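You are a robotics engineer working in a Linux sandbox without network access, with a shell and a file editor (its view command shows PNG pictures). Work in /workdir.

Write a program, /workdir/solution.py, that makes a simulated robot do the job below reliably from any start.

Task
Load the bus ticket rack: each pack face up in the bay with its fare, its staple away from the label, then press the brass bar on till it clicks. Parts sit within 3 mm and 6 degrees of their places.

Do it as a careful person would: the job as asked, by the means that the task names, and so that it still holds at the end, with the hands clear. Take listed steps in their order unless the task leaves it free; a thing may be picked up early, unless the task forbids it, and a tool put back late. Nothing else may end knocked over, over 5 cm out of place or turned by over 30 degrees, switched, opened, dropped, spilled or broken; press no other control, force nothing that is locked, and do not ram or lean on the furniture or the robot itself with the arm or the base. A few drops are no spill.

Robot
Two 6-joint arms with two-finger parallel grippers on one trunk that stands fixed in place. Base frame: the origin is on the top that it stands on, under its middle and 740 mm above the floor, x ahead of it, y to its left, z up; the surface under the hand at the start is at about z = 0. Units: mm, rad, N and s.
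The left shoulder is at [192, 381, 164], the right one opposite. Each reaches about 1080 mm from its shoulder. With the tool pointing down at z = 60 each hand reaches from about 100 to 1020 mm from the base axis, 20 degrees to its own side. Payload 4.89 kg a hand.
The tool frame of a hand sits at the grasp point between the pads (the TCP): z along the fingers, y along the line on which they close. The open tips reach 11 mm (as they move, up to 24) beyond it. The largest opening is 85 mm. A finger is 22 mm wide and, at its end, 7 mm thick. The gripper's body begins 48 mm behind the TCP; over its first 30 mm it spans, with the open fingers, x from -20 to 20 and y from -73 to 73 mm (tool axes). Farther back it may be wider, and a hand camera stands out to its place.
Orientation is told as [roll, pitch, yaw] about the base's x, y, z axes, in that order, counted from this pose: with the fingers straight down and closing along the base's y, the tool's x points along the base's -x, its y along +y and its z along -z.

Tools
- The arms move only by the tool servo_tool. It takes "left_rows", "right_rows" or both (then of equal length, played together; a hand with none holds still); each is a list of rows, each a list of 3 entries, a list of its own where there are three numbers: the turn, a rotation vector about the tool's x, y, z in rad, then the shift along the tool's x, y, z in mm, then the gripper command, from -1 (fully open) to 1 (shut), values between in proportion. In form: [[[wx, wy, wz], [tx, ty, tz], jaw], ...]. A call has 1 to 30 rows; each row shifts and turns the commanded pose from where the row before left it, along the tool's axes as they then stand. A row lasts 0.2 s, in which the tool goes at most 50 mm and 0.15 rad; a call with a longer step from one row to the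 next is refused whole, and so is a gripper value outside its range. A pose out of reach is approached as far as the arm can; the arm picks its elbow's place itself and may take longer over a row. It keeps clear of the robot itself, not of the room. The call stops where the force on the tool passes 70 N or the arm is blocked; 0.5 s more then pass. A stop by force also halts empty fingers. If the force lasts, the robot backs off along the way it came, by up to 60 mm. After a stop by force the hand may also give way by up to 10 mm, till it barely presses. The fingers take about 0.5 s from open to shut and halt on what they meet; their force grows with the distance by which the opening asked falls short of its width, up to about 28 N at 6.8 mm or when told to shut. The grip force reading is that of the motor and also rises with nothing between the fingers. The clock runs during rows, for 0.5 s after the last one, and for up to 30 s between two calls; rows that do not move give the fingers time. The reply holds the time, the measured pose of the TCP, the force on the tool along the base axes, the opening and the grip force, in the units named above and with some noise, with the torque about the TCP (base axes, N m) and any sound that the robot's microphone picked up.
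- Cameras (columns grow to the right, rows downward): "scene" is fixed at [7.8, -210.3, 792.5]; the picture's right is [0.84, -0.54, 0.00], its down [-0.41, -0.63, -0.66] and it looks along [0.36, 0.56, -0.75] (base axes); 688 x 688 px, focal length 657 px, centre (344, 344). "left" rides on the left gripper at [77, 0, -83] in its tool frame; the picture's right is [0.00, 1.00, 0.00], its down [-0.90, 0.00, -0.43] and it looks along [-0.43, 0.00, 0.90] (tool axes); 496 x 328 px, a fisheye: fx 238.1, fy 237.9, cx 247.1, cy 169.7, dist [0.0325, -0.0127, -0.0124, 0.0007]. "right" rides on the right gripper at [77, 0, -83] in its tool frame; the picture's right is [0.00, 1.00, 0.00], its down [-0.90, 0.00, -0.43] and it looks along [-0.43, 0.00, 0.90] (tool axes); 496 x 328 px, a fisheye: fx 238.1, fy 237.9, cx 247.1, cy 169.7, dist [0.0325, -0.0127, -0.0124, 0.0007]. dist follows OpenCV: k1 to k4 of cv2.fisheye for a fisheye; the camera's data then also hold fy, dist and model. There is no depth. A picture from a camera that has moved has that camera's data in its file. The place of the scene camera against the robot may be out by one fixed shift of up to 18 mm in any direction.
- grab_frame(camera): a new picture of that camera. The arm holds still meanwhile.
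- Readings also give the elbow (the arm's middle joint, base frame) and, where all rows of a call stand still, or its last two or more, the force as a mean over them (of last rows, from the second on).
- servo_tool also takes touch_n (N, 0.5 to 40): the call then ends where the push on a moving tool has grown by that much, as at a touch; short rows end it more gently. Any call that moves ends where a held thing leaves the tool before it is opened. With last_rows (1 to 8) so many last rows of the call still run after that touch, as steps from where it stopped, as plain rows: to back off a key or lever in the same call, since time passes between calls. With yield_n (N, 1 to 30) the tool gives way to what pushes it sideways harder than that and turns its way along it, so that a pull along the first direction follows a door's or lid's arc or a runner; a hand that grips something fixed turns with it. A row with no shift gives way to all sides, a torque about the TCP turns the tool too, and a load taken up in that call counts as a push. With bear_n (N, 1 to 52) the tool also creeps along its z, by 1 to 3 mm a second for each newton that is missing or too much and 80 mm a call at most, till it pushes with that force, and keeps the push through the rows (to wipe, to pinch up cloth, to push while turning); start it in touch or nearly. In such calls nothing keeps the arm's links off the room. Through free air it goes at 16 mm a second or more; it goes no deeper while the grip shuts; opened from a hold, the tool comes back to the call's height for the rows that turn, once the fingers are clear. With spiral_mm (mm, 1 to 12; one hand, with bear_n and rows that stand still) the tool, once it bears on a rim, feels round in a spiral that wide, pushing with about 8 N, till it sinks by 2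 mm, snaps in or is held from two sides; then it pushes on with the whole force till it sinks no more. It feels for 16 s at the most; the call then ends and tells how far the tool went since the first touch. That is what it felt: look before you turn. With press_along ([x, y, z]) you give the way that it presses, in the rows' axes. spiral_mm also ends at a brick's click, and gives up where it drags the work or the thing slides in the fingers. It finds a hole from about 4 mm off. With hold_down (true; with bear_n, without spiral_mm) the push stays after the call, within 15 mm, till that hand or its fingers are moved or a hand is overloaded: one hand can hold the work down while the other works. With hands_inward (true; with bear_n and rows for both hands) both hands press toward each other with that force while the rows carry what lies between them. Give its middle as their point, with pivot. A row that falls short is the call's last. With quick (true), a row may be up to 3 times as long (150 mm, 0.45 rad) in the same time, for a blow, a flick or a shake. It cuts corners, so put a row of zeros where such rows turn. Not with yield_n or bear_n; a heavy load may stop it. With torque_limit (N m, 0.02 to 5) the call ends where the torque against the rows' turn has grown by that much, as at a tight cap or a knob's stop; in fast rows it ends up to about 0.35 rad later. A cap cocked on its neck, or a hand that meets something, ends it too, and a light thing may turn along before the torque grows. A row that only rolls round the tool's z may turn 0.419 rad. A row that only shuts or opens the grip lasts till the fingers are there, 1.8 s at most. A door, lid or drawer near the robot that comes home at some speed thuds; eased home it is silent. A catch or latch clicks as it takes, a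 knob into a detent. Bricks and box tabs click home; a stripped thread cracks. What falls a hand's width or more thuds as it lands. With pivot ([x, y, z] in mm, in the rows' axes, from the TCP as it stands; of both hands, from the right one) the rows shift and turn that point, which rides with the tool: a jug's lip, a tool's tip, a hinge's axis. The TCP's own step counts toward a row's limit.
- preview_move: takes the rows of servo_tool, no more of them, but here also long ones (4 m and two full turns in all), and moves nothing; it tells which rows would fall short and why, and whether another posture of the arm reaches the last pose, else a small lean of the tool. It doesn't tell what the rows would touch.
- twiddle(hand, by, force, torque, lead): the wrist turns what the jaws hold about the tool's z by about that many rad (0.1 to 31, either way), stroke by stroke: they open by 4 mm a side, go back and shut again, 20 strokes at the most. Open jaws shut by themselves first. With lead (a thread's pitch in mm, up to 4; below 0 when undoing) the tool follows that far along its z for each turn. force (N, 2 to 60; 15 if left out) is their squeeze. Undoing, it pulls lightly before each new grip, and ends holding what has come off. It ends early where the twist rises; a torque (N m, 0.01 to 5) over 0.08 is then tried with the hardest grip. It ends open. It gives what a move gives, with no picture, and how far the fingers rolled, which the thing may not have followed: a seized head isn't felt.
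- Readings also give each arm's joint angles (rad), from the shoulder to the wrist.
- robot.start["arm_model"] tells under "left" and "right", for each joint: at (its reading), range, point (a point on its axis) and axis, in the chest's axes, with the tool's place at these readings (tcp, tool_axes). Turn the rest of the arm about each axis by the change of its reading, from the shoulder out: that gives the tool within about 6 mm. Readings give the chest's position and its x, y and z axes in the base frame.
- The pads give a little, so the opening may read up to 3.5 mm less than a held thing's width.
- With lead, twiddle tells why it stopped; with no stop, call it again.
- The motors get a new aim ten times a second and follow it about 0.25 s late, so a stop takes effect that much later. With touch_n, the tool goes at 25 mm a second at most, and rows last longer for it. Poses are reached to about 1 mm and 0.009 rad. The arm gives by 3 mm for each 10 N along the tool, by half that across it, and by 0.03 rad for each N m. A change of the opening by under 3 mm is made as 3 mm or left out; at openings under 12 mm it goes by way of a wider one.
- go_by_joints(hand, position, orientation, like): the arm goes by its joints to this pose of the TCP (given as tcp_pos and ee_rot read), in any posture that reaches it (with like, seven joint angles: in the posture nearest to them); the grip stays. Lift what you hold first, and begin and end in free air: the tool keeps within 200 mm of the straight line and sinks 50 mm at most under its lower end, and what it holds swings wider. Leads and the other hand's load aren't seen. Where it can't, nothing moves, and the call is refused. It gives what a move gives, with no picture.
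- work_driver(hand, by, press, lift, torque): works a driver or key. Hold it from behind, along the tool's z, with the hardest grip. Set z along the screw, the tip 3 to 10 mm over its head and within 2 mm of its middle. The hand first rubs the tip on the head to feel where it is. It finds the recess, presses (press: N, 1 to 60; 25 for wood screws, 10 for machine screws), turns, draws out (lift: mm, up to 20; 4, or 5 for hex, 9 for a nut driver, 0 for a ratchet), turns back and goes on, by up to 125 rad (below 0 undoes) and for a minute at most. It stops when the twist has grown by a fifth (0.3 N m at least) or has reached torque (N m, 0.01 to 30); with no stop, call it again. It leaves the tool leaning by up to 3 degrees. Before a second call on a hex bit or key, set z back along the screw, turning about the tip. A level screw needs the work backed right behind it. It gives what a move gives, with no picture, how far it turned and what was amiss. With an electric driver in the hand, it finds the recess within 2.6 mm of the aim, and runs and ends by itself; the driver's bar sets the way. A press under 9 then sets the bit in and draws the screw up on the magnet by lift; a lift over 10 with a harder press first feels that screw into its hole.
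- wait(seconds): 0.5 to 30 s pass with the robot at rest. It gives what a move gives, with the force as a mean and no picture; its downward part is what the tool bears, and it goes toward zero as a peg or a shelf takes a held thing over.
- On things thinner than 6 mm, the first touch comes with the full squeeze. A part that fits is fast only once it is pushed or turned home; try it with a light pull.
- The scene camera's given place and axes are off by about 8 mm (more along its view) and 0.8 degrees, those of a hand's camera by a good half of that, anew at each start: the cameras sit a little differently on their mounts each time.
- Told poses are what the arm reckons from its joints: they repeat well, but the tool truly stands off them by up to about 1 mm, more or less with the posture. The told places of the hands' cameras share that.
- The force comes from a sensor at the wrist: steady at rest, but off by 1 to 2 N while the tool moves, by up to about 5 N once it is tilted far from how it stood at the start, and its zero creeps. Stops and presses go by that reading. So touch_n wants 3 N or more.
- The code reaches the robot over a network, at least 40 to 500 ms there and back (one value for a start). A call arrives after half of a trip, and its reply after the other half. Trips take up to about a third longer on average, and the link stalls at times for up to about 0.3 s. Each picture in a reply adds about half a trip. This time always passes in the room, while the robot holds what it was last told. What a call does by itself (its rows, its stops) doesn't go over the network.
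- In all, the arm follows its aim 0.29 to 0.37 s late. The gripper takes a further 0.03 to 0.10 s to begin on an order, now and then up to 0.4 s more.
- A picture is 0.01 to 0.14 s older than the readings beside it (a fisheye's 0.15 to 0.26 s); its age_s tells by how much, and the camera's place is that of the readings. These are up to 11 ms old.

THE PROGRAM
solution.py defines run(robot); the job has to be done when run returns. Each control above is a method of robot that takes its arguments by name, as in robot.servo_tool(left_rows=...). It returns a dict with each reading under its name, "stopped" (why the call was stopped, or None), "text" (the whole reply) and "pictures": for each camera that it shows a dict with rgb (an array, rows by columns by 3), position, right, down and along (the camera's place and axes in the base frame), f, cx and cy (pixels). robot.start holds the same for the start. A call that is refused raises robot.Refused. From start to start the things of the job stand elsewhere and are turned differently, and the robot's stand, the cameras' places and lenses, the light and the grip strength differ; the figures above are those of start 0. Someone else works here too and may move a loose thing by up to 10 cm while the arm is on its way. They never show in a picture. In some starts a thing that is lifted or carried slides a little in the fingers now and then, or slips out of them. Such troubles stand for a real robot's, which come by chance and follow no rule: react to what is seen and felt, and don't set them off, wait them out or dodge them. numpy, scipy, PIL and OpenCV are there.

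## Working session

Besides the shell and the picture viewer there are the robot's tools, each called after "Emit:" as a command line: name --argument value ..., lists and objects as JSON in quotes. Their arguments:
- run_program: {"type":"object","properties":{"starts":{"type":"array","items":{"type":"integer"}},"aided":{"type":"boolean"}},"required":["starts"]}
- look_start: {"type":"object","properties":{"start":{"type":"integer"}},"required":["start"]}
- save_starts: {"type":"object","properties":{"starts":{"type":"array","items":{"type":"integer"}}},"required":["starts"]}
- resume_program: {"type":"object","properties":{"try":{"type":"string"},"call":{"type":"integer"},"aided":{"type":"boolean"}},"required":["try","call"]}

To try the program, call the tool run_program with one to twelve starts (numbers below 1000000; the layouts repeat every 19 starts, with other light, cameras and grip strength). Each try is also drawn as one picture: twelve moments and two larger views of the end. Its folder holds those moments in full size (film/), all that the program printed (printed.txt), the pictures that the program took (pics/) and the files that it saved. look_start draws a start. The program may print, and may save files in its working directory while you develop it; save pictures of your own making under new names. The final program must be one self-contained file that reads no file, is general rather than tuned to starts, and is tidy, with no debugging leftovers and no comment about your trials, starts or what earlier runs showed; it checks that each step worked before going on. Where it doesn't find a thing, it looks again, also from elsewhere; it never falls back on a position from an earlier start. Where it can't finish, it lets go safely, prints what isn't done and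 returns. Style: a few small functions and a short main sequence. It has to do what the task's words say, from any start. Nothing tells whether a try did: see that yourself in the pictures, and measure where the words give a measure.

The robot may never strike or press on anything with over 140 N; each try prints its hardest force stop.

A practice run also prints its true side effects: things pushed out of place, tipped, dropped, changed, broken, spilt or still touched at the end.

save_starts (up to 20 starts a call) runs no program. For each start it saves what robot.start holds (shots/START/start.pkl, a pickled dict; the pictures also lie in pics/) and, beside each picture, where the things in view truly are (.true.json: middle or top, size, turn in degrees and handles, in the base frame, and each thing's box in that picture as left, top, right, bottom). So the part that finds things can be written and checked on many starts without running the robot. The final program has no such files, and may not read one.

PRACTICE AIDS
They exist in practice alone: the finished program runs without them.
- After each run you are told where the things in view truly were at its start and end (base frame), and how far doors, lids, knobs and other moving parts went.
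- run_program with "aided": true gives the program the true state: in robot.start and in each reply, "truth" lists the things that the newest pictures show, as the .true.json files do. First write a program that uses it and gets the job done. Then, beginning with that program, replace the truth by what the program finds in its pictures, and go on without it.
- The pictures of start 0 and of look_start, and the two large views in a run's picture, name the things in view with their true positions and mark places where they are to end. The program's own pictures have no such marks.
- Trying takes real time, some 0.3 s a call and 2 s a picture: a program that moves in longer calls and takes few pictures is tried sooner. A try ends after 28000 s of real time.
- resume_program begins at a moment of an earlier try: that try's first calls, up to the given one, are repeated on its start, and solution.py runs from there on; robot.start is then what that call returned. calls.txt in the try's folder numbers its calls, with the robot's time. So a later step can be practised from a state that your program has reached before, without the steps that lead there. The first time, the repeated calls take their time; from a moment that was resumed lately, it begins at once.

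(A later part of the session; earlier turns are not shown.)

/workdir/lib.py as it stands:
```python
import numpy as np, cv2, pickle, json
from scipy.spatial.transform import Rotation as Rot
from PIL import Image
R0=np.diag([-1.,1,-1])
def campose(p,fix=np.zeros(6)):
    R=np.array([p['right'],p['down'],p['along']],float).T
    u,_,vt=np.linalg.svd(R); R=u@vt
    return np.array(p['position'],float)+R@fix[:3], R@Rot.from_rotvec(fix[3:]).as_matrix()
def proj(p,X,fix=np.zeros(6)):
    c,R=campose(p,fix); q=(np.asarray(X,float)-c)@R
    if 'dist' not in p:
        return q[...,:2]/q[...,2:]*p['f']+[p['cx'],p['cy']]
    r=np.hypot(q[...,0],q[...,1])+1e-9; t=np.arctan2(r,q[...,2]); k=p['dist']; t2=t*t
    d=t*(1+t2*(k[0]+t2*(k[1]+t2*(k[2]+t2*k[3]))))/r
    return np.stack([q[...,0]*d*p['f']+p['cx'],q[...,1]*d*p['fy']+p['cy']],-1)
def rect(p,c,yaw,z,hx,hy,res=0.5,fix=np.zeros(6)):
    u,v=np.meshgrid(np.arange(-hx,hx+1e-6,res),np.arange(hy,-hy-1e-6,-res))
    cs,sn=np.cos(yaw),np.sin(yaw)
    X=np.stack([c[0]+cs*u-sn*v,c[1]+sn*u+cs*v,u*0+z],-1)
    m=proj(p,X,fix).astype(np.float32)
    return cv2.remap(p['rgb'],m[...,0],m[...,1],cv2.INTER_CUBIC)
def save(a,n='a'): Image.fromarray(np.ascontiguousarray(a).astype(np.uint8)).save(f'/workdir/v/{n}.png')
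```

View /workdir/v/a.png

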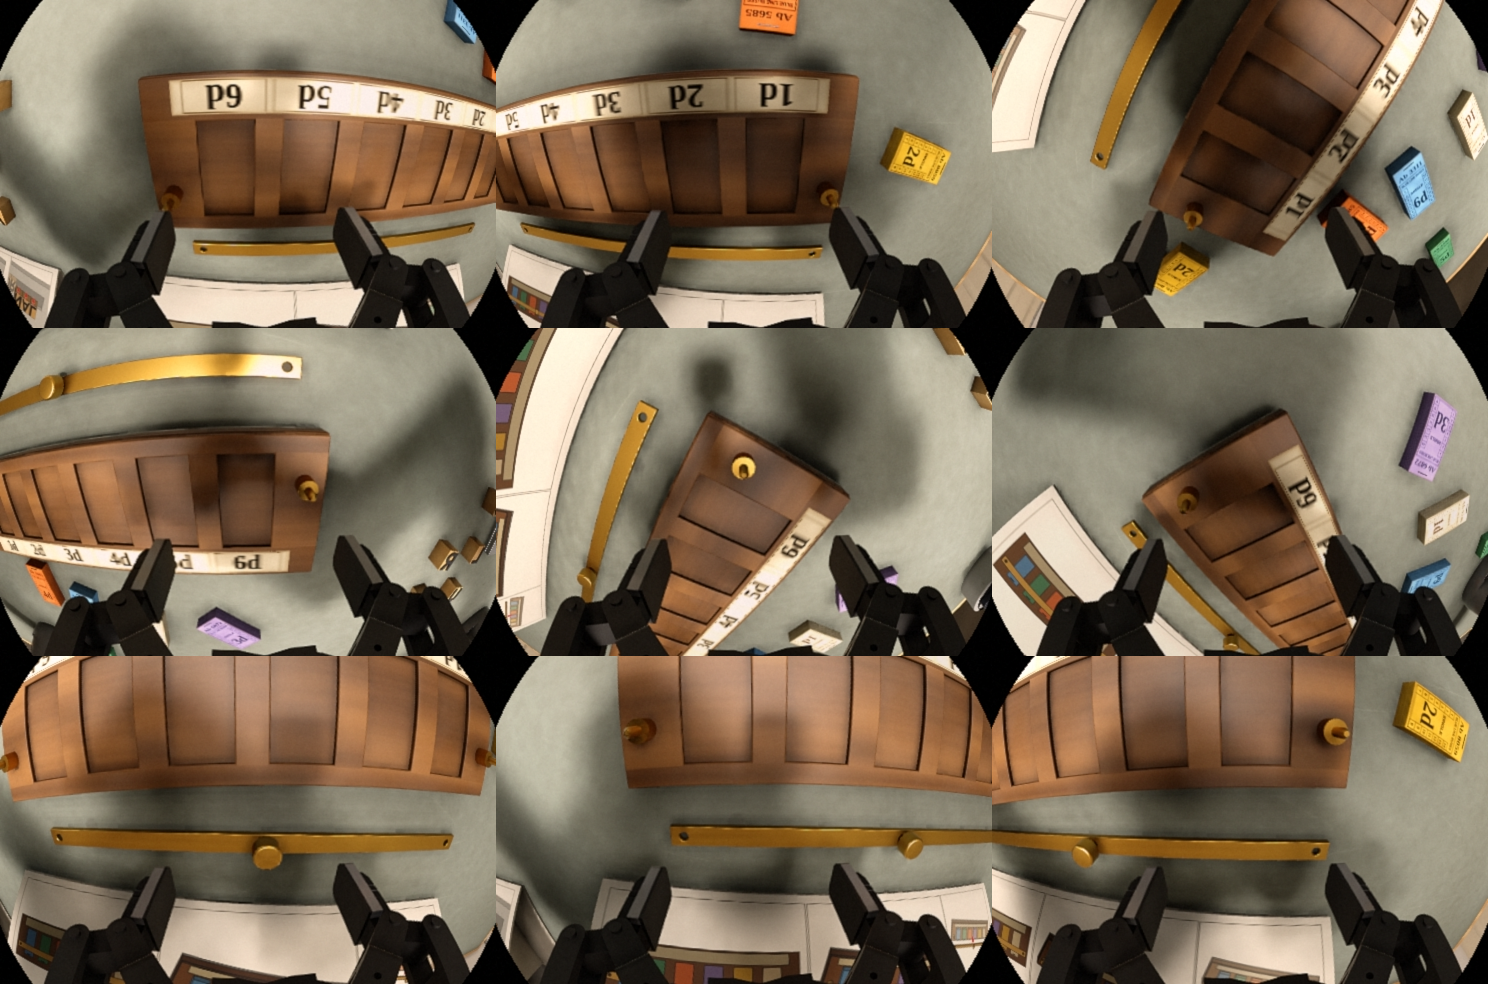

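```bash
cd /workdir; cat > ba.py <<'E'
from lib import *
from scipy.optimize import least_squares
from scipy.ndimage import map_coordinates
import sys
o=pickle.load(open('runs/004_start0/out.pkl','rb'))
V=[p for t,p,r in o[2:]]
names=['Lu0','Lu1','Lv0','Lv1','Tu','Tv','Bw','Bv0','Bv1','pitch','Bu','gL','gT','gB','zoff']
d0=np.array([-155,155,-48,-28,174,51.5,17,-26,40,50,0,0,0,0,0.])
def box(u0,u1,v0,v1,nu,nv,k):
    E=[]
    for t in (np.arange(nu)+.5)/nu:
        u=u0+2+t*(u1-u0-4); E+= [(u,v0,0,-1,k),(u,v1,0,1,k)]
    for t in (np.arange(nv)+.5)/nv:
        v=v0+2+t*(v1-v0-4); E+= [(u0,v,-1,0,k),(u1,v,1,0,k)]
    return E
def model(d):
    E=box(d[0],d[1],d[2],d[3],50,5,0)+box(-d[4],d[4],-d[5],d[5],50,20,1)
    for k in range(6):
        c=(k-2.5)*d[9]+d[10]; E+=box(c-d[6],c+d[6],d[7],d[8],5,9,2)
    return np.array(E)
def world(E,q,z):
    c,s=np.cos(q[2]),np.sin(q[2]); R=np.array([[c,-s],[s,c]])
    P=np.c_[E[:,:2]@R.T+q[:2],np.full(len(E),z)]; N=np.c_[E[:,2:4]@R.T,np.zeros(len(E))]
    return P,N
def measure(p,fix,q,d,reach):
    E=model(d); P,N=world(E,q,24+d[14]); T=np.c_[-N[:,1],N[:,0],N[:,2]]
    a=proj(p,P,fix); t=proj(p,P+T,fix)-a; t/=np.linalg.norm(t,axis=1)[:,None]; n=np.c_[t[:,1],-t[:,0]]
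    n*=np.sign(((proj(p,P+N,fix)-a)*n).sum(1))[:,None]
    wall=((proj(p,P-[0,0,4],fix)-a)*n).sum(1)
    s=np.arange(-reach-1,reach+1.01,.25)
    g=a[:,None,None]+s[None,:,None,None]*n[:,None,None]+np.array([-2,-1,0,1,2.])[None,None,:,None]*t[:,None,None]
    im=p['rgb'].astype(float)
    pr=np.stack([map_coordinates(im[...,c],[g[...,1],g[...,0]],order=3).mean(2) for c in range(3)],-1)
    lum=pr.mean(2); dl=lum[:,6:]-lum[:,:-6]; ss=s[3:-3]
    red=pr[...,0]-pr[...,1]; dr=red[:,6:]-red[:,:-6]
    k=E[:,4]
    sc=np.where((k==0)[:,None],-dl,np.where((k==1)[:,None],-dr,dl))
    i=sc[:,1:-1].argmax(1)+1; r=np.arange(len(i)); y0,y1,y2=sc[r,i-1],sc[r,i],sc[r,i+1]
    off=ss[i]+.25*np.clip((y0-y2)/(2*(y0-2*y1+y2)-1e-9),-1,1)
    ok=(y1>6)&(y1>=y0)&(y1>=y2)&(np.hypot(a[:,0]-247,a[:,1]-170)<235)&(a[:,1]>6)&(a[:,1]<322)&(lum.min(1)>12)
    ok&=~((a[:,1]>205)&(np.abs(a[:,0]-247)>60))
    ok&=(k==0)|((k==1)&(wall<-0.5))|((k==2)&(wall<-2))
    return np.where(ok)[0],(a+off[:,None]*n)[ok],n[ok]
x=np.r_[np.zeros(6),373,225,np.radians(-87),d0]
def res(x,M):
    E=model(x[9:]); P,_=world(E,x[6:9],24+x[23]); out=[]
    for p,(i,m,n) in zip(V,M):
        out.append(((m-proj(p,P[i],x[:6]))*n).sum(1)-x[20:23][E[i,4].astype(int)])
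    return out
for it,reach in enumerate((8,6,4,3,2,2,2)):
    M=[measure(p,x[:6],x[6:9],x[9:],reach) for p in V]
    w=np.r_[np.full(3,.1),np.full(3,50),0,0,0,np.full(14,100 if it<2 else .1),1000]
    x0=np.r_[np.zeros(9),d0]
    x=least_squares(lambda x:np.r_[np.concatenate(res(x,M)),w*(x-x0)],x,loss='soft_l1',f_scale=.3,x_scale='jac').x
r=res(x,M); print('fix',x[:3].round(2),np.degrees(x[3:6]).round(2),'rack',x[6:8].round(2),np.degrees(x[8]).round(2)); print(dict(zip(names,x[9:].round(2).tolist())))
E=model(x[9:])
for k in range(3):
    a=np.concatenate([ri[E[m[0],4]==k] for ri,m in zip(r,M)]); print(k,len(a),np.median(abs(a)).round(3))
for j,(p,(i,m,n)) in enumerate(zip(V,M)):
    f=lambda q:((m-proj(p,world(E,q,24)[0][i],x[:6]))*n).sum(1)-x[20:23][E[i,4].astype(int)]
    q=least_squares(f,x[6:9],loss='soft_l1',f_scale=.3,x_scale='jac').x
    print(o[j+2][0],len(i),np.median(abs(r[j])).round(2),(q-x[6:9])[:2].round(2),np.degrees(q[2]-x[8]).round(2))
np.save('ba.npy',x)
E
python3 ba.py
```

```text
fix [-4.88  0.53 -0.97] [-0.33  0.72  0.83] rack [372.86 224.97] -87.06
{'Lu0': -155.48, 'Lu1': 155.29, 'Lv0': -49.01, 'Lv1': -28.43, 'Tu': 174.0, 'Tv': 51.68, 'Bw': 16.75, 'Bv0': -28.95, 'Bv1': 40.33, 'pitch': 49.92, 'Bu': -0.01, 'gL': -0.26, 'gT': -0.4, 'gB': -0.18, 'zoff': 0.0}
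0 1031 0.227
1 970 0.195
2 616 0.16
(0, 20, 130, 0) 199 0.2 [0.05 0.27] -0.0
(0, 20, 80, 0) 218 0.17 [-0.03  0.09] -0.02
(110, 20, 70, 0) 154 0.18 [0.2  0.03] -0.06
(-110, 20, 70, 0) 130 0.16 [ 0.04 -0.03] 0.03
(-130, 0, 70, 60) 120 0.15 [-0.04  0.01] -0.0
(-130, 0, 70, 120) 129 0.29 [ 0.14 -0.25] 0.01
(-130, 0, 70, 180) 61 0.22 [ 0.07 -0.01] 0.03
(0, 0, 90, 180) 139 0.32 [0.23 0.3 ] 0.07
(0, 0, 130, 180) 236 0.18 [0.15 0.08] 0.03
(130, 0, 70, 180) 85 0.28 [-0.6  -0.28] 0.11
(130, 0, 70, 120) 125 0.23 [-0.32  0.07] 0.08
(130, 0, 70, 60) 90 0.31 [0.33 0.19] -0.26
(130, 0, 70, 0) 130 0.14 [-0.03 -0.01] -0.01
(130, 0, 70, -60) 133 0.19 [ 0.18 -0.01] -0.05
(0, 0, 100, -70) 172 0.33 [-0.31  0.24] -0.04
(0, 0, 100, 0) 184 0.21 [-0.01  0.08] -0.03
(0, 95, 80, 0) 107 0.14 [ 0.09 -0.09] 0.01
(0, 95, 55, 0) 87 0.19 [ 0.07 -0.23] -0.01
(110, 95, 55, 0) 63 0.1 [0.09 0.06] -0.04
(-120, 95, 55, 0) 55 0.31 [-0.13 -0.08] -0.01
```

```bash
cd /workdir; cat > t.py <<'E'
from lib import *
o=pickle.load(open('runs/004_start0/out.pkl','rb')); x=np.load('ba.npy')
c,s=np.cos(x[8]),np.sin(x[8])
def W(u,v): return (x[6]+c*u-s*v,x[7]+s*u+c*v)
def tile(i,u,v,z,h=16,step=2):
    res=h/180
    im=rect(o[i][1],W(u,v),x[8],z,h,h,res,x[:6])[:360,:360].copy()
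    im=np.clip(im*(200/np.percentile(im,97)),0,255).astype(np.uint8)
    for k in np.arange(-h,h+1,step):
        p=int(round((k+h)/res)); L=10 if k%(5*step)==0 else 4
        cv2.line(im,(p,180-L),(p,180+L),(0,255,255)); cv2.line(im,(180-L,p),(180+L,p),(0,255,255))
    cv2.putText(im,f'{i} {u},{v},{z}',(2,12),0,.45,(255,255,255))
    return im
T=[tile(12,160,20,34),tile(12,160,20,46),tile(21,-160,20,34),tile(20,160,20,24),
   tile(20,160,20,34),tile(20,160,20,46),tile(13,160,20,34),tile(11,160,20,46),
   tile(11,125,7,24,40,2),tile(4,125,7,24,40,2),tile(11,146,98,5,20),tile(19,-9,95,22,20)]
save(np.vstack([np.hstack(T[i:i+4]) for i in (0,4,8)]))
E
python3 t.py
```

```text
(no output)
```

View /workdir/v/a.png

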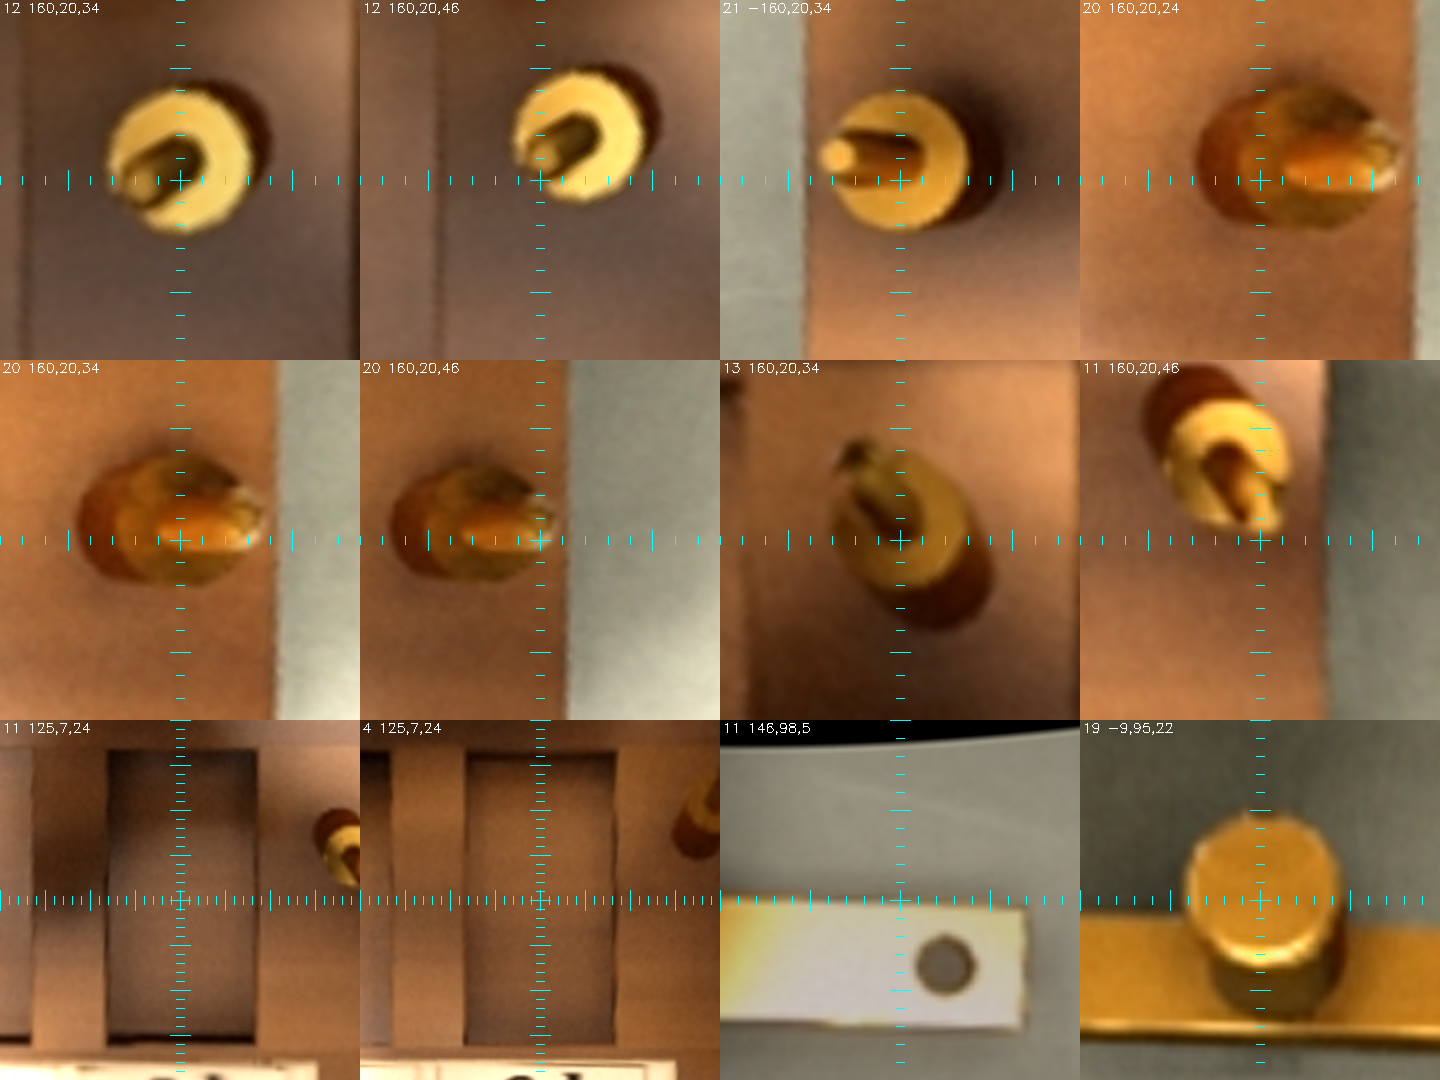

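```bash
cd /workdir
cat > t.py <<'E'
from lib import *
o=pickle.load(open('runs/003_start0/out.pkl','rb')); x=np.load('ba.npy')
P=[r['pictures']['right'] for t,r in o]
def tile(p,c,yaw):
    res=.1
    im=rect(p,c,np.radians(yaw),14,22,38,res,x[:6]).copy()
    im=np.clip(im*(220/np.percentile(im,90)),0,255).astype(np.uint8)
    for k in range(-38,39,2):
        q=int((38-k)/res); cv2.line(im,(0,q),(20 if k%10==0 else 8,q),(0,255,255))
    for k in range(-22,23,2):
        q=int((22+k)/res); cv2.line(im,(q,0),(q,20 if k%10==0 else 8),(0,255,255))
    return im
save(np.hstack([tile(P[15],(213,200),85),tile(P[12],(225,112),-42),tile(P[14],(234,285),-106)]))
E
python3 t.py
```

```text
(no output)
```

View /workdir/v/a.png

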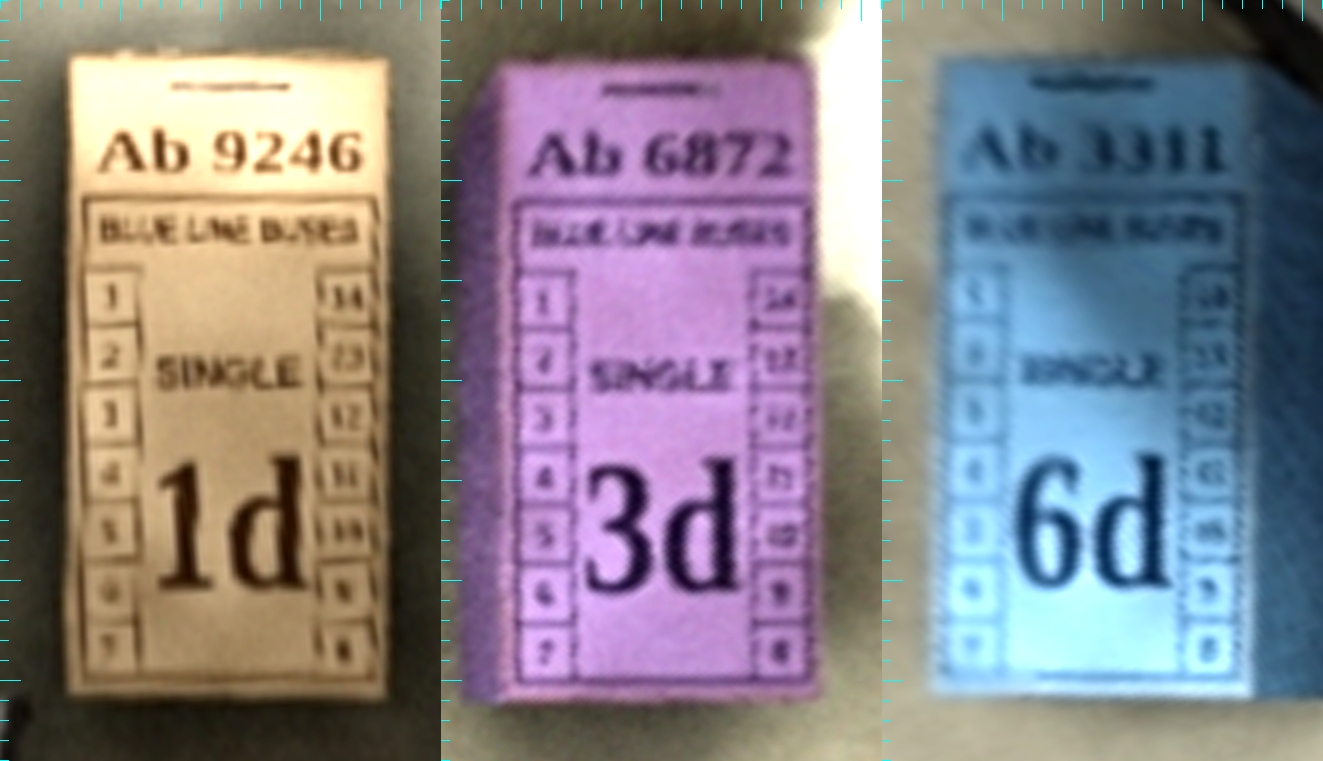

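```bash
cd /workdir; df -h . | tail -1
cat > motion.py <<'E'
import numpy as np
from scipy.spatial.transform import Rotation

DOWN = np.diag([-1.0, 1.0, -1.0])


def wrap(angle):
    return (angle + np.pi) % (2 * np.pi) - np.pi


def unit(angle):
    return np.array([np.cos(angle), np.sin(angle)])


def turn(axis, angle):
    return Rotation.from_euler(axis, angle).as_matrix()


def tip_reach(opening):
    return np.interp(opening, [0, 18, 32, 44, 64, 85], [24.1, 24.3, 23.3, 21.8, 17.8, 11.0])


class Hand:
    """One arm. Its poses are (x, y, z, yaw, lean); lean turns about the closing line."""

    def __init__(self, robot, side):
        self.robot, self.side = robot, side
        self.sign = 1 if side == "left" else -1
        self.base = np.array(robot.start["arm_model"][side]["point"][0][:2])
        self.reply = robot.start
        self.jaw = -1.0
        self.aim = self.frame()
        self.pose = np.r_[self.aim[0], self.read("ee_rot")[2], 0.0]

    def read(self, name):
        return np.array(self.reply[f"{self.side}_{name}"], float)

    def frame(self):
        return self.read("tcp_pos"), Rotation.from_euler("xyz", self.read("ee_rot")).as_matrix() @ DOWN

    def heading(self, xy):
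        d = np.asarray(xy[:2]) - self.base
        swing = np.arcsin(min(1.0, 134.0 / np.hypot(*d)))
        return np.arctan2(d[1], d[0]) + self.sign * swing

    def unwound(self, pose):
        """The pose with its yaw within half a turn of the wrist's middle."""
        pose = np.array(pose, float)
        middle = self.heading(pose[:2] - 242 * np.sin(-pose[4]) * unit(pose[3]))
        middle = wrap(middle - self.sign * 0.8) + self.sign * 0.8
        pose[3] = middle + wrap(pose[3] - middle)
        return pose

    def rows(self, poses, step=40.0, twist=0.13):
        rows, (p, r), last = [], self.aim, self.pose
        for pose in poses:
            d = pose - last
            count = int(np.ceil(max(np.linalg.norm(d[:3]) / step, np.hypot(*d[3:]) / twist, 1)))
            for k in range(1, count + 1):
                at = last + d * k / count
                q = turn("z", at[3]) @ DOWN @ turn("y", at[4])
                rows.append([Rotation.from_matrix(r.T @ q).as_rotvec().tolist(), (r.T @ (at[:3] - p)).tolist(), self.jaw])
                p, r = at[:3], q
            last = pose
        return rows, (p, r)

    def can(self, *poses):
        rows, _ = self.rows([self.unwound(p) for p in poses], step=400.0, twist=1.0)
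        self.why = self.robot.preview_move(**{self.side + "_rows": rows})["text"]
        return "fall short" not in self.why

    def servo(self, rows, **options):
        self.reply = self.robot.servo_tool(**{self.side + "_rows": rows}, **options)
        return self.reply["stopped"]

    def still(self, count=2):
        return [[[0, 0, 0], [0, 0, 0], self.jaw]] * count

    def resync(self):
        self.aim = self.frame()
        r = self.aim[1] @ turn("y", -self.pose[4]) @ DOWN
        self.pose = self.unwound(np.r_[self.aim[0], np.arctan2(r[1, 0], r[0, 0]), self.pose[4]])

    def move(self, *poses, step=40.0, **options):
        """Goes through the poses; tells whether it got to the last."""
        poses = [self.unwound(p) for p in poses]
        rows, aim = self.rows(poses, step)
        rows += self.still()
        for i in range(0, len(rows), 30):
            if self.servo(rows[i:i + 30], **options):
                self.resync()
                return False
        p, r = self.frame()
        miss = Rotation.from_matrix(aim[1].T @ r).as_rotvec()
        if np.linalg.norm(p - aim[0]) > 3 or np.linalg.norm(miss) > 0.03:
            self.resync()
            return False
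        self.pose = poses[-1]
        self.aim = aim[0] + 0.25 * (p - aim[0]), aim[1] @ Rotation.from_rotvec(0.25 * miss).as_matrix()
        return True

    def to_height(self, z, **options):
        return self.move(np.r_[self.pose[:2], z, self.pose[3:]], **options)

    def open(self, opening):
        self.jaw = float(np.clip(1 - opening / 42.5, -1, 1))
        self.servo(self.still(3))
        return float(self.read("gripper_width"))
E
cp motion.py solution.py; cat >> solution.py <<'E'

import pickle
COL=['cream','yellow','purple','orange','green','blue']
def run(robot):
    log=[]
    try: job(robot,log)
    finally: pickle.dump(log,open('log.pkl','wb'))
def job(robot,log):
    H={s:Hand(robot,s) for s in('left','right')}
    truth={}
    def upd(r):
        for t in r['truth']: truth[t['name']]=t
    upd(robot.start)
    def T(n):
        t=truth[n]; return np.r_[t['centre'][:2],np.radians(t['yaw']+90)]
    def snap(h,tag):
        r=robot.grab_frame(camera=h.side); upd(r)
        log.append(dict(tag=tag,side=h.side,pic={k:v for k,v in r['pictures'][h.side].items() if k!='rgb'},reply={k:v for k,v in h.reply.items() if k not in('truth','pictures')},truth={k:v for k,v in truth.items()}))
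    def say(h,t):
        print(f"{h.reply['time']:.0f}",t,h.read('tcp_pos'),np.degrees(h.read('ee_rot')).round(1),h.read('wrist_force'),h.read('moment'),h.read('gripper_width'),[l[:200] for l in h.reply['text'].split('\n') if not l.startswith(('left','right','chest','time')) and 'changed by as much' not in l])
    def arc(h,heading,z):
        d=h.pose[:2]-h.base; r0=np.hypot(*d); a0=np.arctan2(d[1],d[0]); 
        a0=wrap(a0-h.sign*.8)+h.sign*.8
        n=int(abs(heading-a0)/.15)+2
        P=[np.r_[h.base+(r0+(400-r0)*k)*unit(a0+(heading-a0)*k),z,h.pose[3]+(heading-a0)*k,0] for k in np.linspace(0,1,n)]
        ok=h.move(*P); say(h,f'arc {ok}')
    state={'h':None}
    def use(s):
        if state['h']==s: return H[s]
        L,R=H['left'],H['right']
        if s=='right':
            if state['h']: L.to_height(150); L.move([400,480,250,L.heading([400,480]),0])
            arc(L,2.4,max(250,L.pose[2]))
        else:
            R.to_height(150); R.move([330,-100,200,R.heading([330,-100]),0]); say(R,'aside')
            arc(L,0.2,250)
        state['h']=s
        h=H[s]
        h.move([390,210,200,0,0]); snap(h,'rack0')
        rk=T('ticket rack'); f=0 if abs(wrap(rk[2]))<1.6 else np.pi
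        for x,y,z,a in [(20,0,90,0),(15,100,75,0),(15,-100,75,0),(0,-60,90,np.pi),(0,0,110,np.pi/2),(0,0,110,-np.pi/2)]:
            ok=h.move(np.r_[rk[:2]+x*unit(rk[2]+f)+y*unit(rk[2]+f+np.pi/2),z,rk[2]+f+a,0]); snap(h,'cal')
            if not ok: say(h,'cal miss')
        return h
    h=use('right')
    for x,y in [(300,-20),(300,130),(310,280),(330,410)]:
        ok=h.move([x,y,170,np.pi/2,0]); snap(h,'survey')
        if not ok: say(h,'survey miss')
    def grasp_pose(p,yaw,lean,w,off=0):
        t=tip_reach(w); e=unit(yaw)
        z=t*np.cos(lean)+11*abs(np.sin(lean))+(5 if lean==0 and w==32 else 2)
        return np.r_[p[:2]+e*(off+t*np.sin(lean)*.8-3*np.sign(lean)),z,yaw,lean]
    def up(p,d=52): return p+[0,0,d,0,0]
    def go(h,p):
        hub=np.r_[330,200,max(p[2],85),p[3:]]
        if h.can(p): ok=h.move(p)
        else: ok=h.move(np.r_[hub[:3],h.pose[3:]],hub,p)
        if not ok: say(h,'go miss')
        return ok
    def plan(h,p):
        away=p[:2]-H['left'].base; away/=np.hypot(*away)
        C=[(p[2]+f,0,32,0) for f in(0,np.pi)]
        for lean in np.radians([15,25,35,45]):
            D=[]
            for k in range(4):
                for sg in (1,-1):
                    yaw=p[2]+k*np.pi/2; s=sg*unit(yaw)@away
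                    if s>.3 and (sg>0 or lean<.5): D.append((-s,(yaw,sg*lean,64 if k%2 else 32,sg*(0 if k%2 else 10))))
            C+=[d[1] for d in sorted(D)]
        for c in C:
            g=grasp_pose(p,*c); hub=np.r_[330,200,90,g[3:]]
            ok=h.can(np.r_[hub[:3],h.pose[3:]],hub,up(g),g)
            if not ok: print('   no',np.degrees(c[:2]).round(),c[2:],h.why[11:100])
            if ok: return c
    for i,col in enumerate(COL):
        name=col+' ticket pack'
        for attempt in range(4):
            p=T(name)
            h=use('right' if np.hypot(*(p[:2]-H['right'].base))<902 else 'left')
            h.open(45)
            c=plan(h,p)
            print(name,p.round(2),h.side,c)
            if c is None: break
            h.open(c[2]+13)
            go(h,up(grasp_pose(p,*c))); snap(h,'hover '+col)
            if np.hypot(*(T(name)-p)[:2])>3: print('MOVED',truth[name]); continue
            g=grasp_pose(p,*c)
            ok=h.move(g,touch_n=6); w=h.open(0); say(h,f'grip {ok}')
            h.move(up(g))
            if c[1]!=0:
                snap(h,'lifted '+col)
                spots=[np.array([x,y]) for x in range(180,290,10) for y in range(0,260,10)]
                oth=[T(k+' ticket pack')[:2] for k in COL if k!=col]
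                s=max(spots,key=lambda s:min(min(np.hypot(*(s-o)) for o in oth),T('ticket rack')[0]-s[0]-25))
                g2=grasp_pose(s,*c); go(h,up(g2)); h.move(up(g2,-2),touch_n=4); say(h,'set down'); h.open(c[2]+13); h.move(up(g2)); snap(h,'moved '+col); print(truth[name]); continue
            rk=T('ticket rack'); bay=rk[:2]+7.75*unit(rk[2])+(125-50*i)*unit(rk[2]+np.pi/2)
            b=np.r_[bay,g[2]+20,rk[2]+c[0]-p[2],0]
            go(h,up(b,31)); snap(h,'held '+col); say(h,'held'); print('   ',truth[name])
            if h.read('gripper_width')<25: print('LOST'); continue
            h.move(up(b,7)); say(h,'low'); print('   want',b[:3].round(1),np.degrees(b[3]).round(1))
            h.move(up(b,-3),touch_n=4,step=1); say(h,'touch')
            if h.read('tcp_pos')[2]>b[2]+1.8:
                h.servo(h.still(3),bear_n=8,spiral_mm=3); h.resync(); say(h,'spiral')
            h.open(40); h.move(up(b,31)); snap(h,'placed '+col); print('   ',truth[name])
            break
    h=use('right'); h.open(36)
    for attempt in range(3):
        p=T('keeper bar'); p[2]=wrap(2*p[2])/2
        g=np.r_[p[:2],31.3,p[2],0]
        go(h,up(g,55)); snap(h,'hover bar')
        if np.hypot(*(T('keeper bar')-p)[:2])>3: print('MOVED',truth['keeper bar']); continue
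        ok=h.move(g,touch_n=6); h.open(0); say(h,f'grip {ok}'); snap(h,'gripped bar')
        h.move(up(g,58))
        rk=T('ticket rack'); b=np.r_[rk[:2]+21.75*unit(rk[2]),g[2]+34,wrap(2*rk[2])/2,0]
        h.move(up(b,24)); snap(h,'held bar'); say(h,'held'); print(truth['keeper bar'])
        h.move(up(b,15)); say(h,'low'); print('   want',b[:3].round(1),np.degrees(b[3]).round(1))
        h.move(up(b,-2),touch_n=4,step=1); say(h,'touch'); snap(h,'touch bar')
        for F in (8,14,20,26,32):
            h.servo(h.still(8),bear_n=F); say(h,f'bear {F}')
        h.resync(); snap(h,'pressed bar'); print(truth['keeper bar'])
        h.open(36); h.move(up(b,40)); snap(h,'placed bar'); print(truth['keeper bar'])
        break
    h.move([380,200,150,0,0]); snap(h,'end')
E
```

```text
/dev/vda        252G  1.5G   80G   2% /
```

Emit:
run_program --starts '[0]' --aided true

```text
start 0: the program ran to its end; ended at 358 s after 187 calls; force stops 0; side effects: none; picture: runs/006_start0/film.png
truly, at the start (base frame, mm): ticket rack middle [373.0, 225.0, 23.0], turned -87.0 degrees; cream ticket pack middle [213.0, 200.0, 7.0], turned 85.0 degrees; yellow ticket pack middle [366.0, 474.0, 7.0], turned -10.0 degrees; purple ticket pack middle [225.0, 112.0, 7.0], turned -42.0 degrees; orange ticket pack middle [260.0, 342.0, 7.0], turned -92.0 degrees; green ticket pack middle [96.0, 313.0, 7.0], turned -102.0 degrees; blue ticket pack middle [234.0, 285.0, 7.0], turned -106.0 degrees; keeper bar middle [468.0, 239.0, 11.0], turned -89.0 degrees; leaflet middle [618.0, 213.0, 133.0], turned -93.0 degrees; letter k block middle [455.0, -175.0, 12.0], turned -95.0 degrees; letter r block middle [325.0, -112.0, 12.0], turned -101.0 degrees; letter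 j block middle [390.0, -175.0, 12.0], turned -93.0 degrees; letter l block middle [325.0, -175.0, 12.0], turned -96.0 degrees; letter u block middle [260.0, -112.0, 12.0], turned -83.0 degrees; letter u block middle [260.0, -175.0, 12.0], turned -101.0 degrees; leaflet middle [639.0, -330.0, 133.0], turned -90.0 degrees
truly, at the end (base frame, mm): ticket rack middle [371.0, 220.0, 23.0], turned -87.0 degrees; cream ticket pack middle [371.0, 346.0, 27.0], turned -87.0 degrees; yellow ticket pack middle [375.0, 296.0, 27.0], turned -87.0 degrees; purple ticket pack middle [377.0, 245.0, 27.0], turned -87.0 degrees; orange ticket pack middle [381.0, 195.0, 27.0], turned -87.0 degrees; green ticket pack middle [96.0, 313.0, 7.0], turned -102.0 degrees; blue ticket pack middle [386.0, 96.0, 27.0], turned -88.0 degrees; keeper bar middle [393.0, 221.0, 46.0], turned -87.0 degrees; leaflet middle [618.0, 213.0, 133.0], turned -93.0 degrees; letter r block middle [325.0, -112.0, 12.0], turned -101.0 degrees; letter u block middle [260.0, -112.0, 12.0], turned -83.0 degrees; letter j block middle [390.0, -175.0, 12.0], turned -93.0 degrees; letter l block middle [325.0, -175.0, 12.0], turned -96.0 degrees; letter k block middle [455.0, -175.0, 12.0], turned -95.0 degrees; letter u block middle [260.0, -175.0, 12.0], turned -101.0 degrees
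258.  45.] (64, 0) would fall short: row 5, 6 (row 5: joint 6 at its end (1 is at the shoulder); short by 34
   no [-12.  45.] (32, 10) would fall short: row 3, 4 (row 3: the arm would meet the robot's body; short by 21.0 mm 
green ticket pack [ 9.60e+01  3.13e+02 -2.10e-01] right None
blue ticket pack [ 2.34e+02  2.85e+02 -2.80e-01] right (np.float64(-0.2792526803190927), 0, 32, 0)
288 grip True [234.  284.9  28.7] [  0.1  -0.1 -16. ] [ 0.5 -0.4  0.8] [0.07 0.07 0.01] 32.0 []
293 held [388.9  99.3  79.3] [0.2 0.2 4.2] [ 0.4 -0.4 -0.1] [0.07 0.07 0.  ] 32.0 []
    {'name': 'blue ticket pack', 'centre': [389.0, 99.0, 55.0], 'size': [32.0, 64.0, 14.0], 'yaw': -86.0, 'tilt': 1, 'foot_top_z': [48.0, 63.0]}
295 low [388.5  98.5  55.3] [0.3 0.2 4.2] [ 0.7 -0.4  0.3] [0.07 0.1  0.  ] 32.0 []
   want [388.5  98.8  48.3] 4.0
296 touch [388.5  99.4  54.9] [0.1 0.1 4.1] [-0.2 -0.4  0.6] [ 0.05  0.1  -0.01] 32.0 []
314 spiral [385.1  95.6  50.7] [-0.2 -0.6  1.8] [-1.3 -6.9  8.3] [-0.02  0.12  0.39] 32.0 ['the right tool went since the first touch: [-3.3, -4.0, -3.6]']
    {'name': 'blue ticket pack', 'centre': [386.0, 95.0, 27.0], 'size': [32.0, 64.0, 14.0], 'yaw': -88.0, 'tilt': 0, 'foot_top_z': [20.0, 34.0]}
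328 grip True [467.9 239.5  31.2] [0.  0.3 1. ] [-0.2 -0.6  0.7] [-0.04  0.    0.02] 18.0 []
331 held [393.  221.3  89.4] [-0.3  0.   3. ] [ 0.6 -0.4 -2. ] [0.08 0.08 0.  ] 18.0 []
{'name': 'keeper bar', 'centre': [394.0, 221.0, 69.0], 'size': [338.0, 18.0, 22.0], 'yaw': -87.0, 'tilt': 0, 'foot_top_z': [57.0, 81.0]}
333 low [392.5 220.9  80.3] [-0.3 -0.1  3. ] [ 0.4 -0.5 -1.5] [0.08 0.05 0.  ] 18.0 []
   want [392.7 221.1  65.3] 3.0
338 touch [392.4 221.4  66.8] [-0.1  0.   3.1] [ 0.2 -0.9 -1.8] [ 0.14  0.03 -0.01] 18.0 []
340 bear 8 [392.4 221.6  66.7] [-0.1 -0.1  3.1] [-0.3 -2.3  4.2] [ 0.08  0.12 -0.01] 18.0 []
343 bear 14 [392.5 221.7  66.6] [-0.1 -0.1  3.1] [-2.6 -4.4 12.5] [0.02 0.05 0.  ] 18.0 []
345 bear 20 [392.5 221.9  66.5] [-0.1 -0.2  3.1] [-3.2 -6.3 18.7] [ 0.02  0.14 -0.01] 18.0 []
348 bear 26 [392.6 221.2  63.6] [ 0.  -0.1  3.1] [-3.3 -5.6 21.4] [-0.04  0.17  0.02] 18.0 ['heard: snap']
350 bear 32 [392.7 221.3  63.5] [ 0.  -0.2  3.1] [-5.7 -8.6 30.1] [-0.09  0.13 -0.02] 18.0 []
{'name': 'keeper bar', 'centre': [393.0, 221.0, 46.0], 'size': [338.0, 18.0, 22.0], 'yaw': -87.0, 'tilt': 0, 'foot_top_z': [35.0, 57.0]}
{'name': 'keeper bar', 'centre': [393.0, 221.0, 46.0], 'size': [338.0, 18.0, 22.0], 'yaw': -87.0, 'tilt': 0, 'foot_top_z': [35.0, 57.0]}
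```

```bash
cd /workdir; d=$(ls -d runs/*start0 | tail -1); echo $d; cat $d/printed.txt | sed "s/'name': //; s/'size': [^]]*\],//; s/np.float64//g" | cut -c1-330
```

```text
runs/006_start0
5 arc True [-234.6  690.3  250.3] [-0.1  0.1 81.9] [ 0.1  0.1 -0.4] [0.02 0.01 0.02] 85.2 []
cream ticket pack [213.   200.     3.05] right ((3.0543261909900767), 0, 32, 0)
61 grip True [213.5 200.3  27.9] [-1.00e-01  0.00e+00  1.75e+02] [ 0.  -0.3  0.3] [ 0.04 -0.02  0.02] 32.0 []
69 held [374.  350.1  80.7] [ 0.1 -0.3  3.1] [ 0.2 -0.5 -0.5] [0.05 0.02 0.  ] 32.0 []
    {'cream ticket pack', 'centre': [374.0, 350.0, 60.0],  'yaw': -87.0, 'tilt': 0, 'foot_top_z': [52.0, 67.0]}
71 low [374.2 350.6  56.2] [ 0.1 -0.3  3.1] [ 0.  -0.1 -0.1] [0.01 0.01 0.01] 32.0 []
   want [374.2 350.2  48.3] 3.0
73 touch [374.  350.1  50.7] [ 0.1 -0.3  3.1] [-0.5 -0.3 -0.1] [ 0.04 -0.05  0.  ] 32.0 []
91 spiral [370.  348.8  47.7] [-0.1 -0.2  4.2] [-1.2 -9.6  9.3] [-0.1  -0.13  0.2 ] 32.0 ['the right tool went since the first touch: [-4.1, -1.5, -0.2]']
    {'cream ticket pack', 'centre': [370.0, 349.0, 27.0],  'yaw': -86.0, 'tilt': 0, 'foot_top_z': [20.0, 34.0]}
101 aside [330.7 -99.5 201. ] [-0.2  0.  31.4] [ 0.   0.2 -0.4] [-0.03 -0.01 -0.01] 40.0 []
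109 arc True [451.9 500.1 250.8] [  0.1  -0.2 -43.8] [-0.1 -0.3 -0.2] [ 0.04  0.03 -0.01] 85.2 []
yellow ticket pack [366.  474.    1.4] left ((1.3962634015954636), 0, 32, 0)
158 grip True [365.3 473.9  28.6] [-0.1  0.  80.1] [ 0.3 -0.8  0. ] [0.09 0.04 0.02] 32.0 []
164 held [374.5 298.1  79.1] [0.2 0.  4. ] [ 0.1 -0.3 -0.7] [0.04 0.03 0.02] 32.0 []
    {'yellow ticket pack', 'centre': [375.0, 299.0, 57.0],  'yaw': -86.0, 'tilt': 0, 'foot_top_z': [50.0, 65.0]}
166 low [374.1 298.2  54.9] [0.2 0.  4. ] [ 0.1 -0.2 -0.2] [0.02 0.01 0.01] 32.0 []
   want [374.5 298.4  48.3] 4.0
169 touch [374.2 298.3  48.5] [0.2 0.  4. ] [ 0.1 -0.6  0.5] [ 0.06 -0.02  0.01] 32.0 []
    {'yellow ticket pack', 'centre': [375.0, 299.0, 27.0],  'yaw': -86.0, 'tilt': 0, 'foot_top_z': [20.0, 34.0]}
185 arc True [-234.2  690.2  247.6] [  0.2   0.3 160.2] [ 0.3 -0.5 -0.5] [0.06 0.04 0.01] 40.0 []
purple ticket pack [225.   112.     0.84] right ((0.8377580409572782), 0, 32, 0)
227 grip True [224.9 112.2  28.6] [ 0.1  0.  48. ] [ 0.3 -0.2  0.4] [0.05 0.02 0.02] 32.0 []
232 held [377.9 248.4  79.2] [-0.1  0.3  3.9] [-0.1 -0.8 -0.2] [ 0.1  -0.03  0.01] 32.0 []
    {'purple ticket pack', 'centre': [378.0, 248.0, 55.0],  'yaw': -86.0, 'tilt': 0, 'foot_top_z': [48.0, 62.0]}
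234 low [378.  248.6  55.2] [0.2 0.1 4. ] [ 0.6 -0.8  0.5] [0.12 0.07 0.02] 32.0 []
   want [378.  248.5  48.3] 4.0
236 touch [377.9 248.3  51.6] [0.2 0.  4. ] [ 0.4 -0.5  1.2] [0.09 0.02 0.01] 32.0 []
244 spiral [377.1 247.9  51.2] [ 0.  -0.1  3.9] [1.4 0.7 1.5] [0.09 0.02 0.03] 32.0 ['the right tool went since the first touch: [-1.0, -0.7, 0.0]', 'stopped in row 3 (right hand): it sank and bears again, or is held from two sides; the commanded pose is now the measured one']
    {'purple ticket pack', 'centre': [377.0, 248.0, 27.0],  'yaw': -86.0, 'tilt': 0, 'foot_top_z': [20.0, 34.0]}
orange ticket pack [ 2.60e+02  3.42e+02 -3.00e-02] right ((-0.03490658503988659), 0, 32, 0)
259 grip True [259.9 341.6  28.5] [-0.1  0.2 -2.1] [ 0.3 -0.9  0.5] [0.13 0.04 0.02] 32.0 []
264 held [381.5 199.   79.8] [-0.2  0.   4. ] [ 0.2 -0.5  0.1] [0.07 0.04 0.  ] 32.0 []
    {'orange ticket pack', 'centre': [381.0, 199.0, 58.0],  'yaw': -86.0, 'tilt': 0, 'foot_top_z': [51.0, 65.0]}
265 low [381.5 198.6  55.9] [-0.2  0.   4. ] [ 0.7 -0.3  0.4] [0.04 0.09 0.  ] 32.0 []
   want [381.5 198.6  48.3] 4.0
268 touch [381.5 198.5  48.5] [-0.1  0.   4. ] [ 0.2 -0.4  1.2] [0.08 0.05 0.  ] 32.0 []
    {'orange ticket pack', 'centre': [381.0, 199.0, 27.0],  'yaw': -86.0, 'tilt': 0, 'foot_top_z': [20.0, 34.0]}
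   no [-12.   0.] (32, 0) would fall short: row 3, 4 (row 3: the arm would meet the robot's body; short by 30.0 mm 
   no [168.   0.] (32, 0) would fall short: row 5, 6 (row 5: the arm would meet the robot's body; short by 30.0 mm 
   no [ 78. -15.] (64, 0) would fall short: row 4, 5 (row 4: the arm would meet the robot's body; short by 15.0 mm 
   no [258.  15.] (64, 0) would fall short: row 4, 5 (row 4: joint 6 at its end (1 is at the shoulder); short by 24
   no [-12.  15.] (32, 10) would fall short: row 3, 4 (row 3: the arm would meet the robot's body; short by 22.0 mm 
   no [168. -15.] (32, -10) would fall short: row 5, 6 (row 5: the arm would meet the robot's body; short by 22.0 mm 
   no [ 78. -25.] (64, 0) would fall short: row 4, 5 (row 4: the arm would meet the robot's body; short by 18.0 mm 
   no [258.  25.] (64, 0) would fall short: row 4, 5 (row 4: joint 6 at its end (1 is at the shoulder); short by 24
   no [-12.  25.] (32, 10) would fall short: row 3, 4 (row 3: the arm would meet the robot's body; short by 21.0 mm 
   no [168. -25.] (32, -10) would fall short: row 5, 6 (row 5: the arm would meet the robot's body; short by 21.0 mm 
   no [258.  35.] (64, 0) would fall short: row 4, 5 (row 4: joint 6 at its end (1 is at the shoulder); short by 31
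   no [-12.  35.] (32, 10) would fall short: row 3, 4 (row 3: the arm would meet the robot's body; short by 21.0 mm 
   no [258.  45.] (64, 0) would fall short: row 5, 6 (row 5: joint 6 at its end (1 is at the shoulder); short by 34
   no [-12.  45.] (32, 10) would fall short: row 3, 4 (row 3: the arm would meet the robot's body; short by 21.0 mm 
green ticket pack [ 9.60e+01  3.13e+02 -2.10e-01] right None
blue ticket pack [ 2.34e+02  2.85e+02 -2.80e-01] right ((-0.2792526803190927), 0, 32, 0)
288 grip True [234.  284.9  28.7] [  0.1  -0.1 -16. ] [ 0.5 -0.4  0.8] [0.07 0.07 0.01] 32.0 []
293 held [388.9  99.3  79.3] [0.2 0.2 4.2] [ 0.4 -0.4 -0.1] [0.07 0.07 0.  ] 32.0 []
    {'blue ticket pack', 'centre': [389.0, 99.0, 55.0],  'yaw': -86.0, 'tilt': 1, 'foot_top_z': [48.0, 63.0]}
295 low [388.5  98.5  55.3] [0.3 0.2 4.2] [ 0.7 -0.4  0.3] [0.07 0.1  0.  ] 32.0 []
   want [388.5  98.8  48.3] 4.0
296 touch [388.5  99.4  54.9] [0.1 0.1 4.1] [-0.2 -0.4  0.6] [ 0.05  0.1  -0.01] 32.0 []
314 spiral [385.1  95.6  50.7] [-0.2 -0.6  1.8] [-1.3 -6.9  8.3] [-0.02  0.12  0.39] 32.0 ['the right tool went since the first touch: [-3.3, -4.0, -3.6]']
    {'blue ticket pack', 'centre': [386.0, 95.0, 27.0],  'yaw': -88.0, 'tilt': 0, 'foot_top_z': [20.0, 34.0]}
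328 grip True [467.9 239.5  31.2] [0.  0.3 1. ] [-0.2 -0.6  0.7] [-0.04  0.    0.02] 18.0 []
331 held [393.  221.3  89.4] [-0.3  0.   3. ] [ 0.6 -0.4 -2. ] [0.08 0.08 0.  ] 18.0 []
{'keeper bar', 'centre': [394.0, 221.0, 69.0],  'yaw': -87.0, 'tilt': 0, 'foot_top_z': [57.0, 81.0]}
333 low [392.5 220.9  80.3] [-0.3 -0.1  3. ] [ 0.4 -0.5 -1.5] [0.08 0.05 0.  ] 18.0 []
   want [392.7 221.1  65.3] 3.0
338 touch [392.4 221.4  66.8] [-0.1  0.   3.1] [ 0.2 -0.9 -1.8] [ 0.14  0.03 -0.01] 18.0 []
340 bear 8 [392.4 221.6  66.7] [-0.1 -0.1  3.1] [-0.3 -2.3  4.2] [ 0.08  0.12 -0.01] 18.0 []
343 bear 14 [392.5 221.7  66.6] [-0.1 -0.1  3.1] [-2.6 -4.4 12.5] [0.02 0.05 0.  ] 18.0 []
345 bear 20 [392.5 221.9  66.5] [-0.1 -0.2  3.1] [-3.2 -6.3 18.7] [ 0.02  0.14 -0.01] 18.0 []
348 bear 26 [392.6 221.2  63.6] [ 0.  -0.1  3.1] [-3.3 -5.6 21.4] [-0.04  0.17  0.02] 18.0 ['heard: snap']
350 bear 32 [392.7 221.3  63.5] [ 0.  -0.2  3.1] [-5.7 -8.6 30.1] [-0.09  0.13 -0.02] 18.0 []
{'keeper bar', 'centre': [393.0, 221.0, 46.0],  'yaw': -87.0, 'tilt': 0, 'foot_top_z': [35.0, 57.0]}
{'keeper bar', 'centre': [393.0, 221.0, 46.0],  'yaw': -87.0, 'tilt': 0, 'foot_top_z': [35.0, 57.0]}
```

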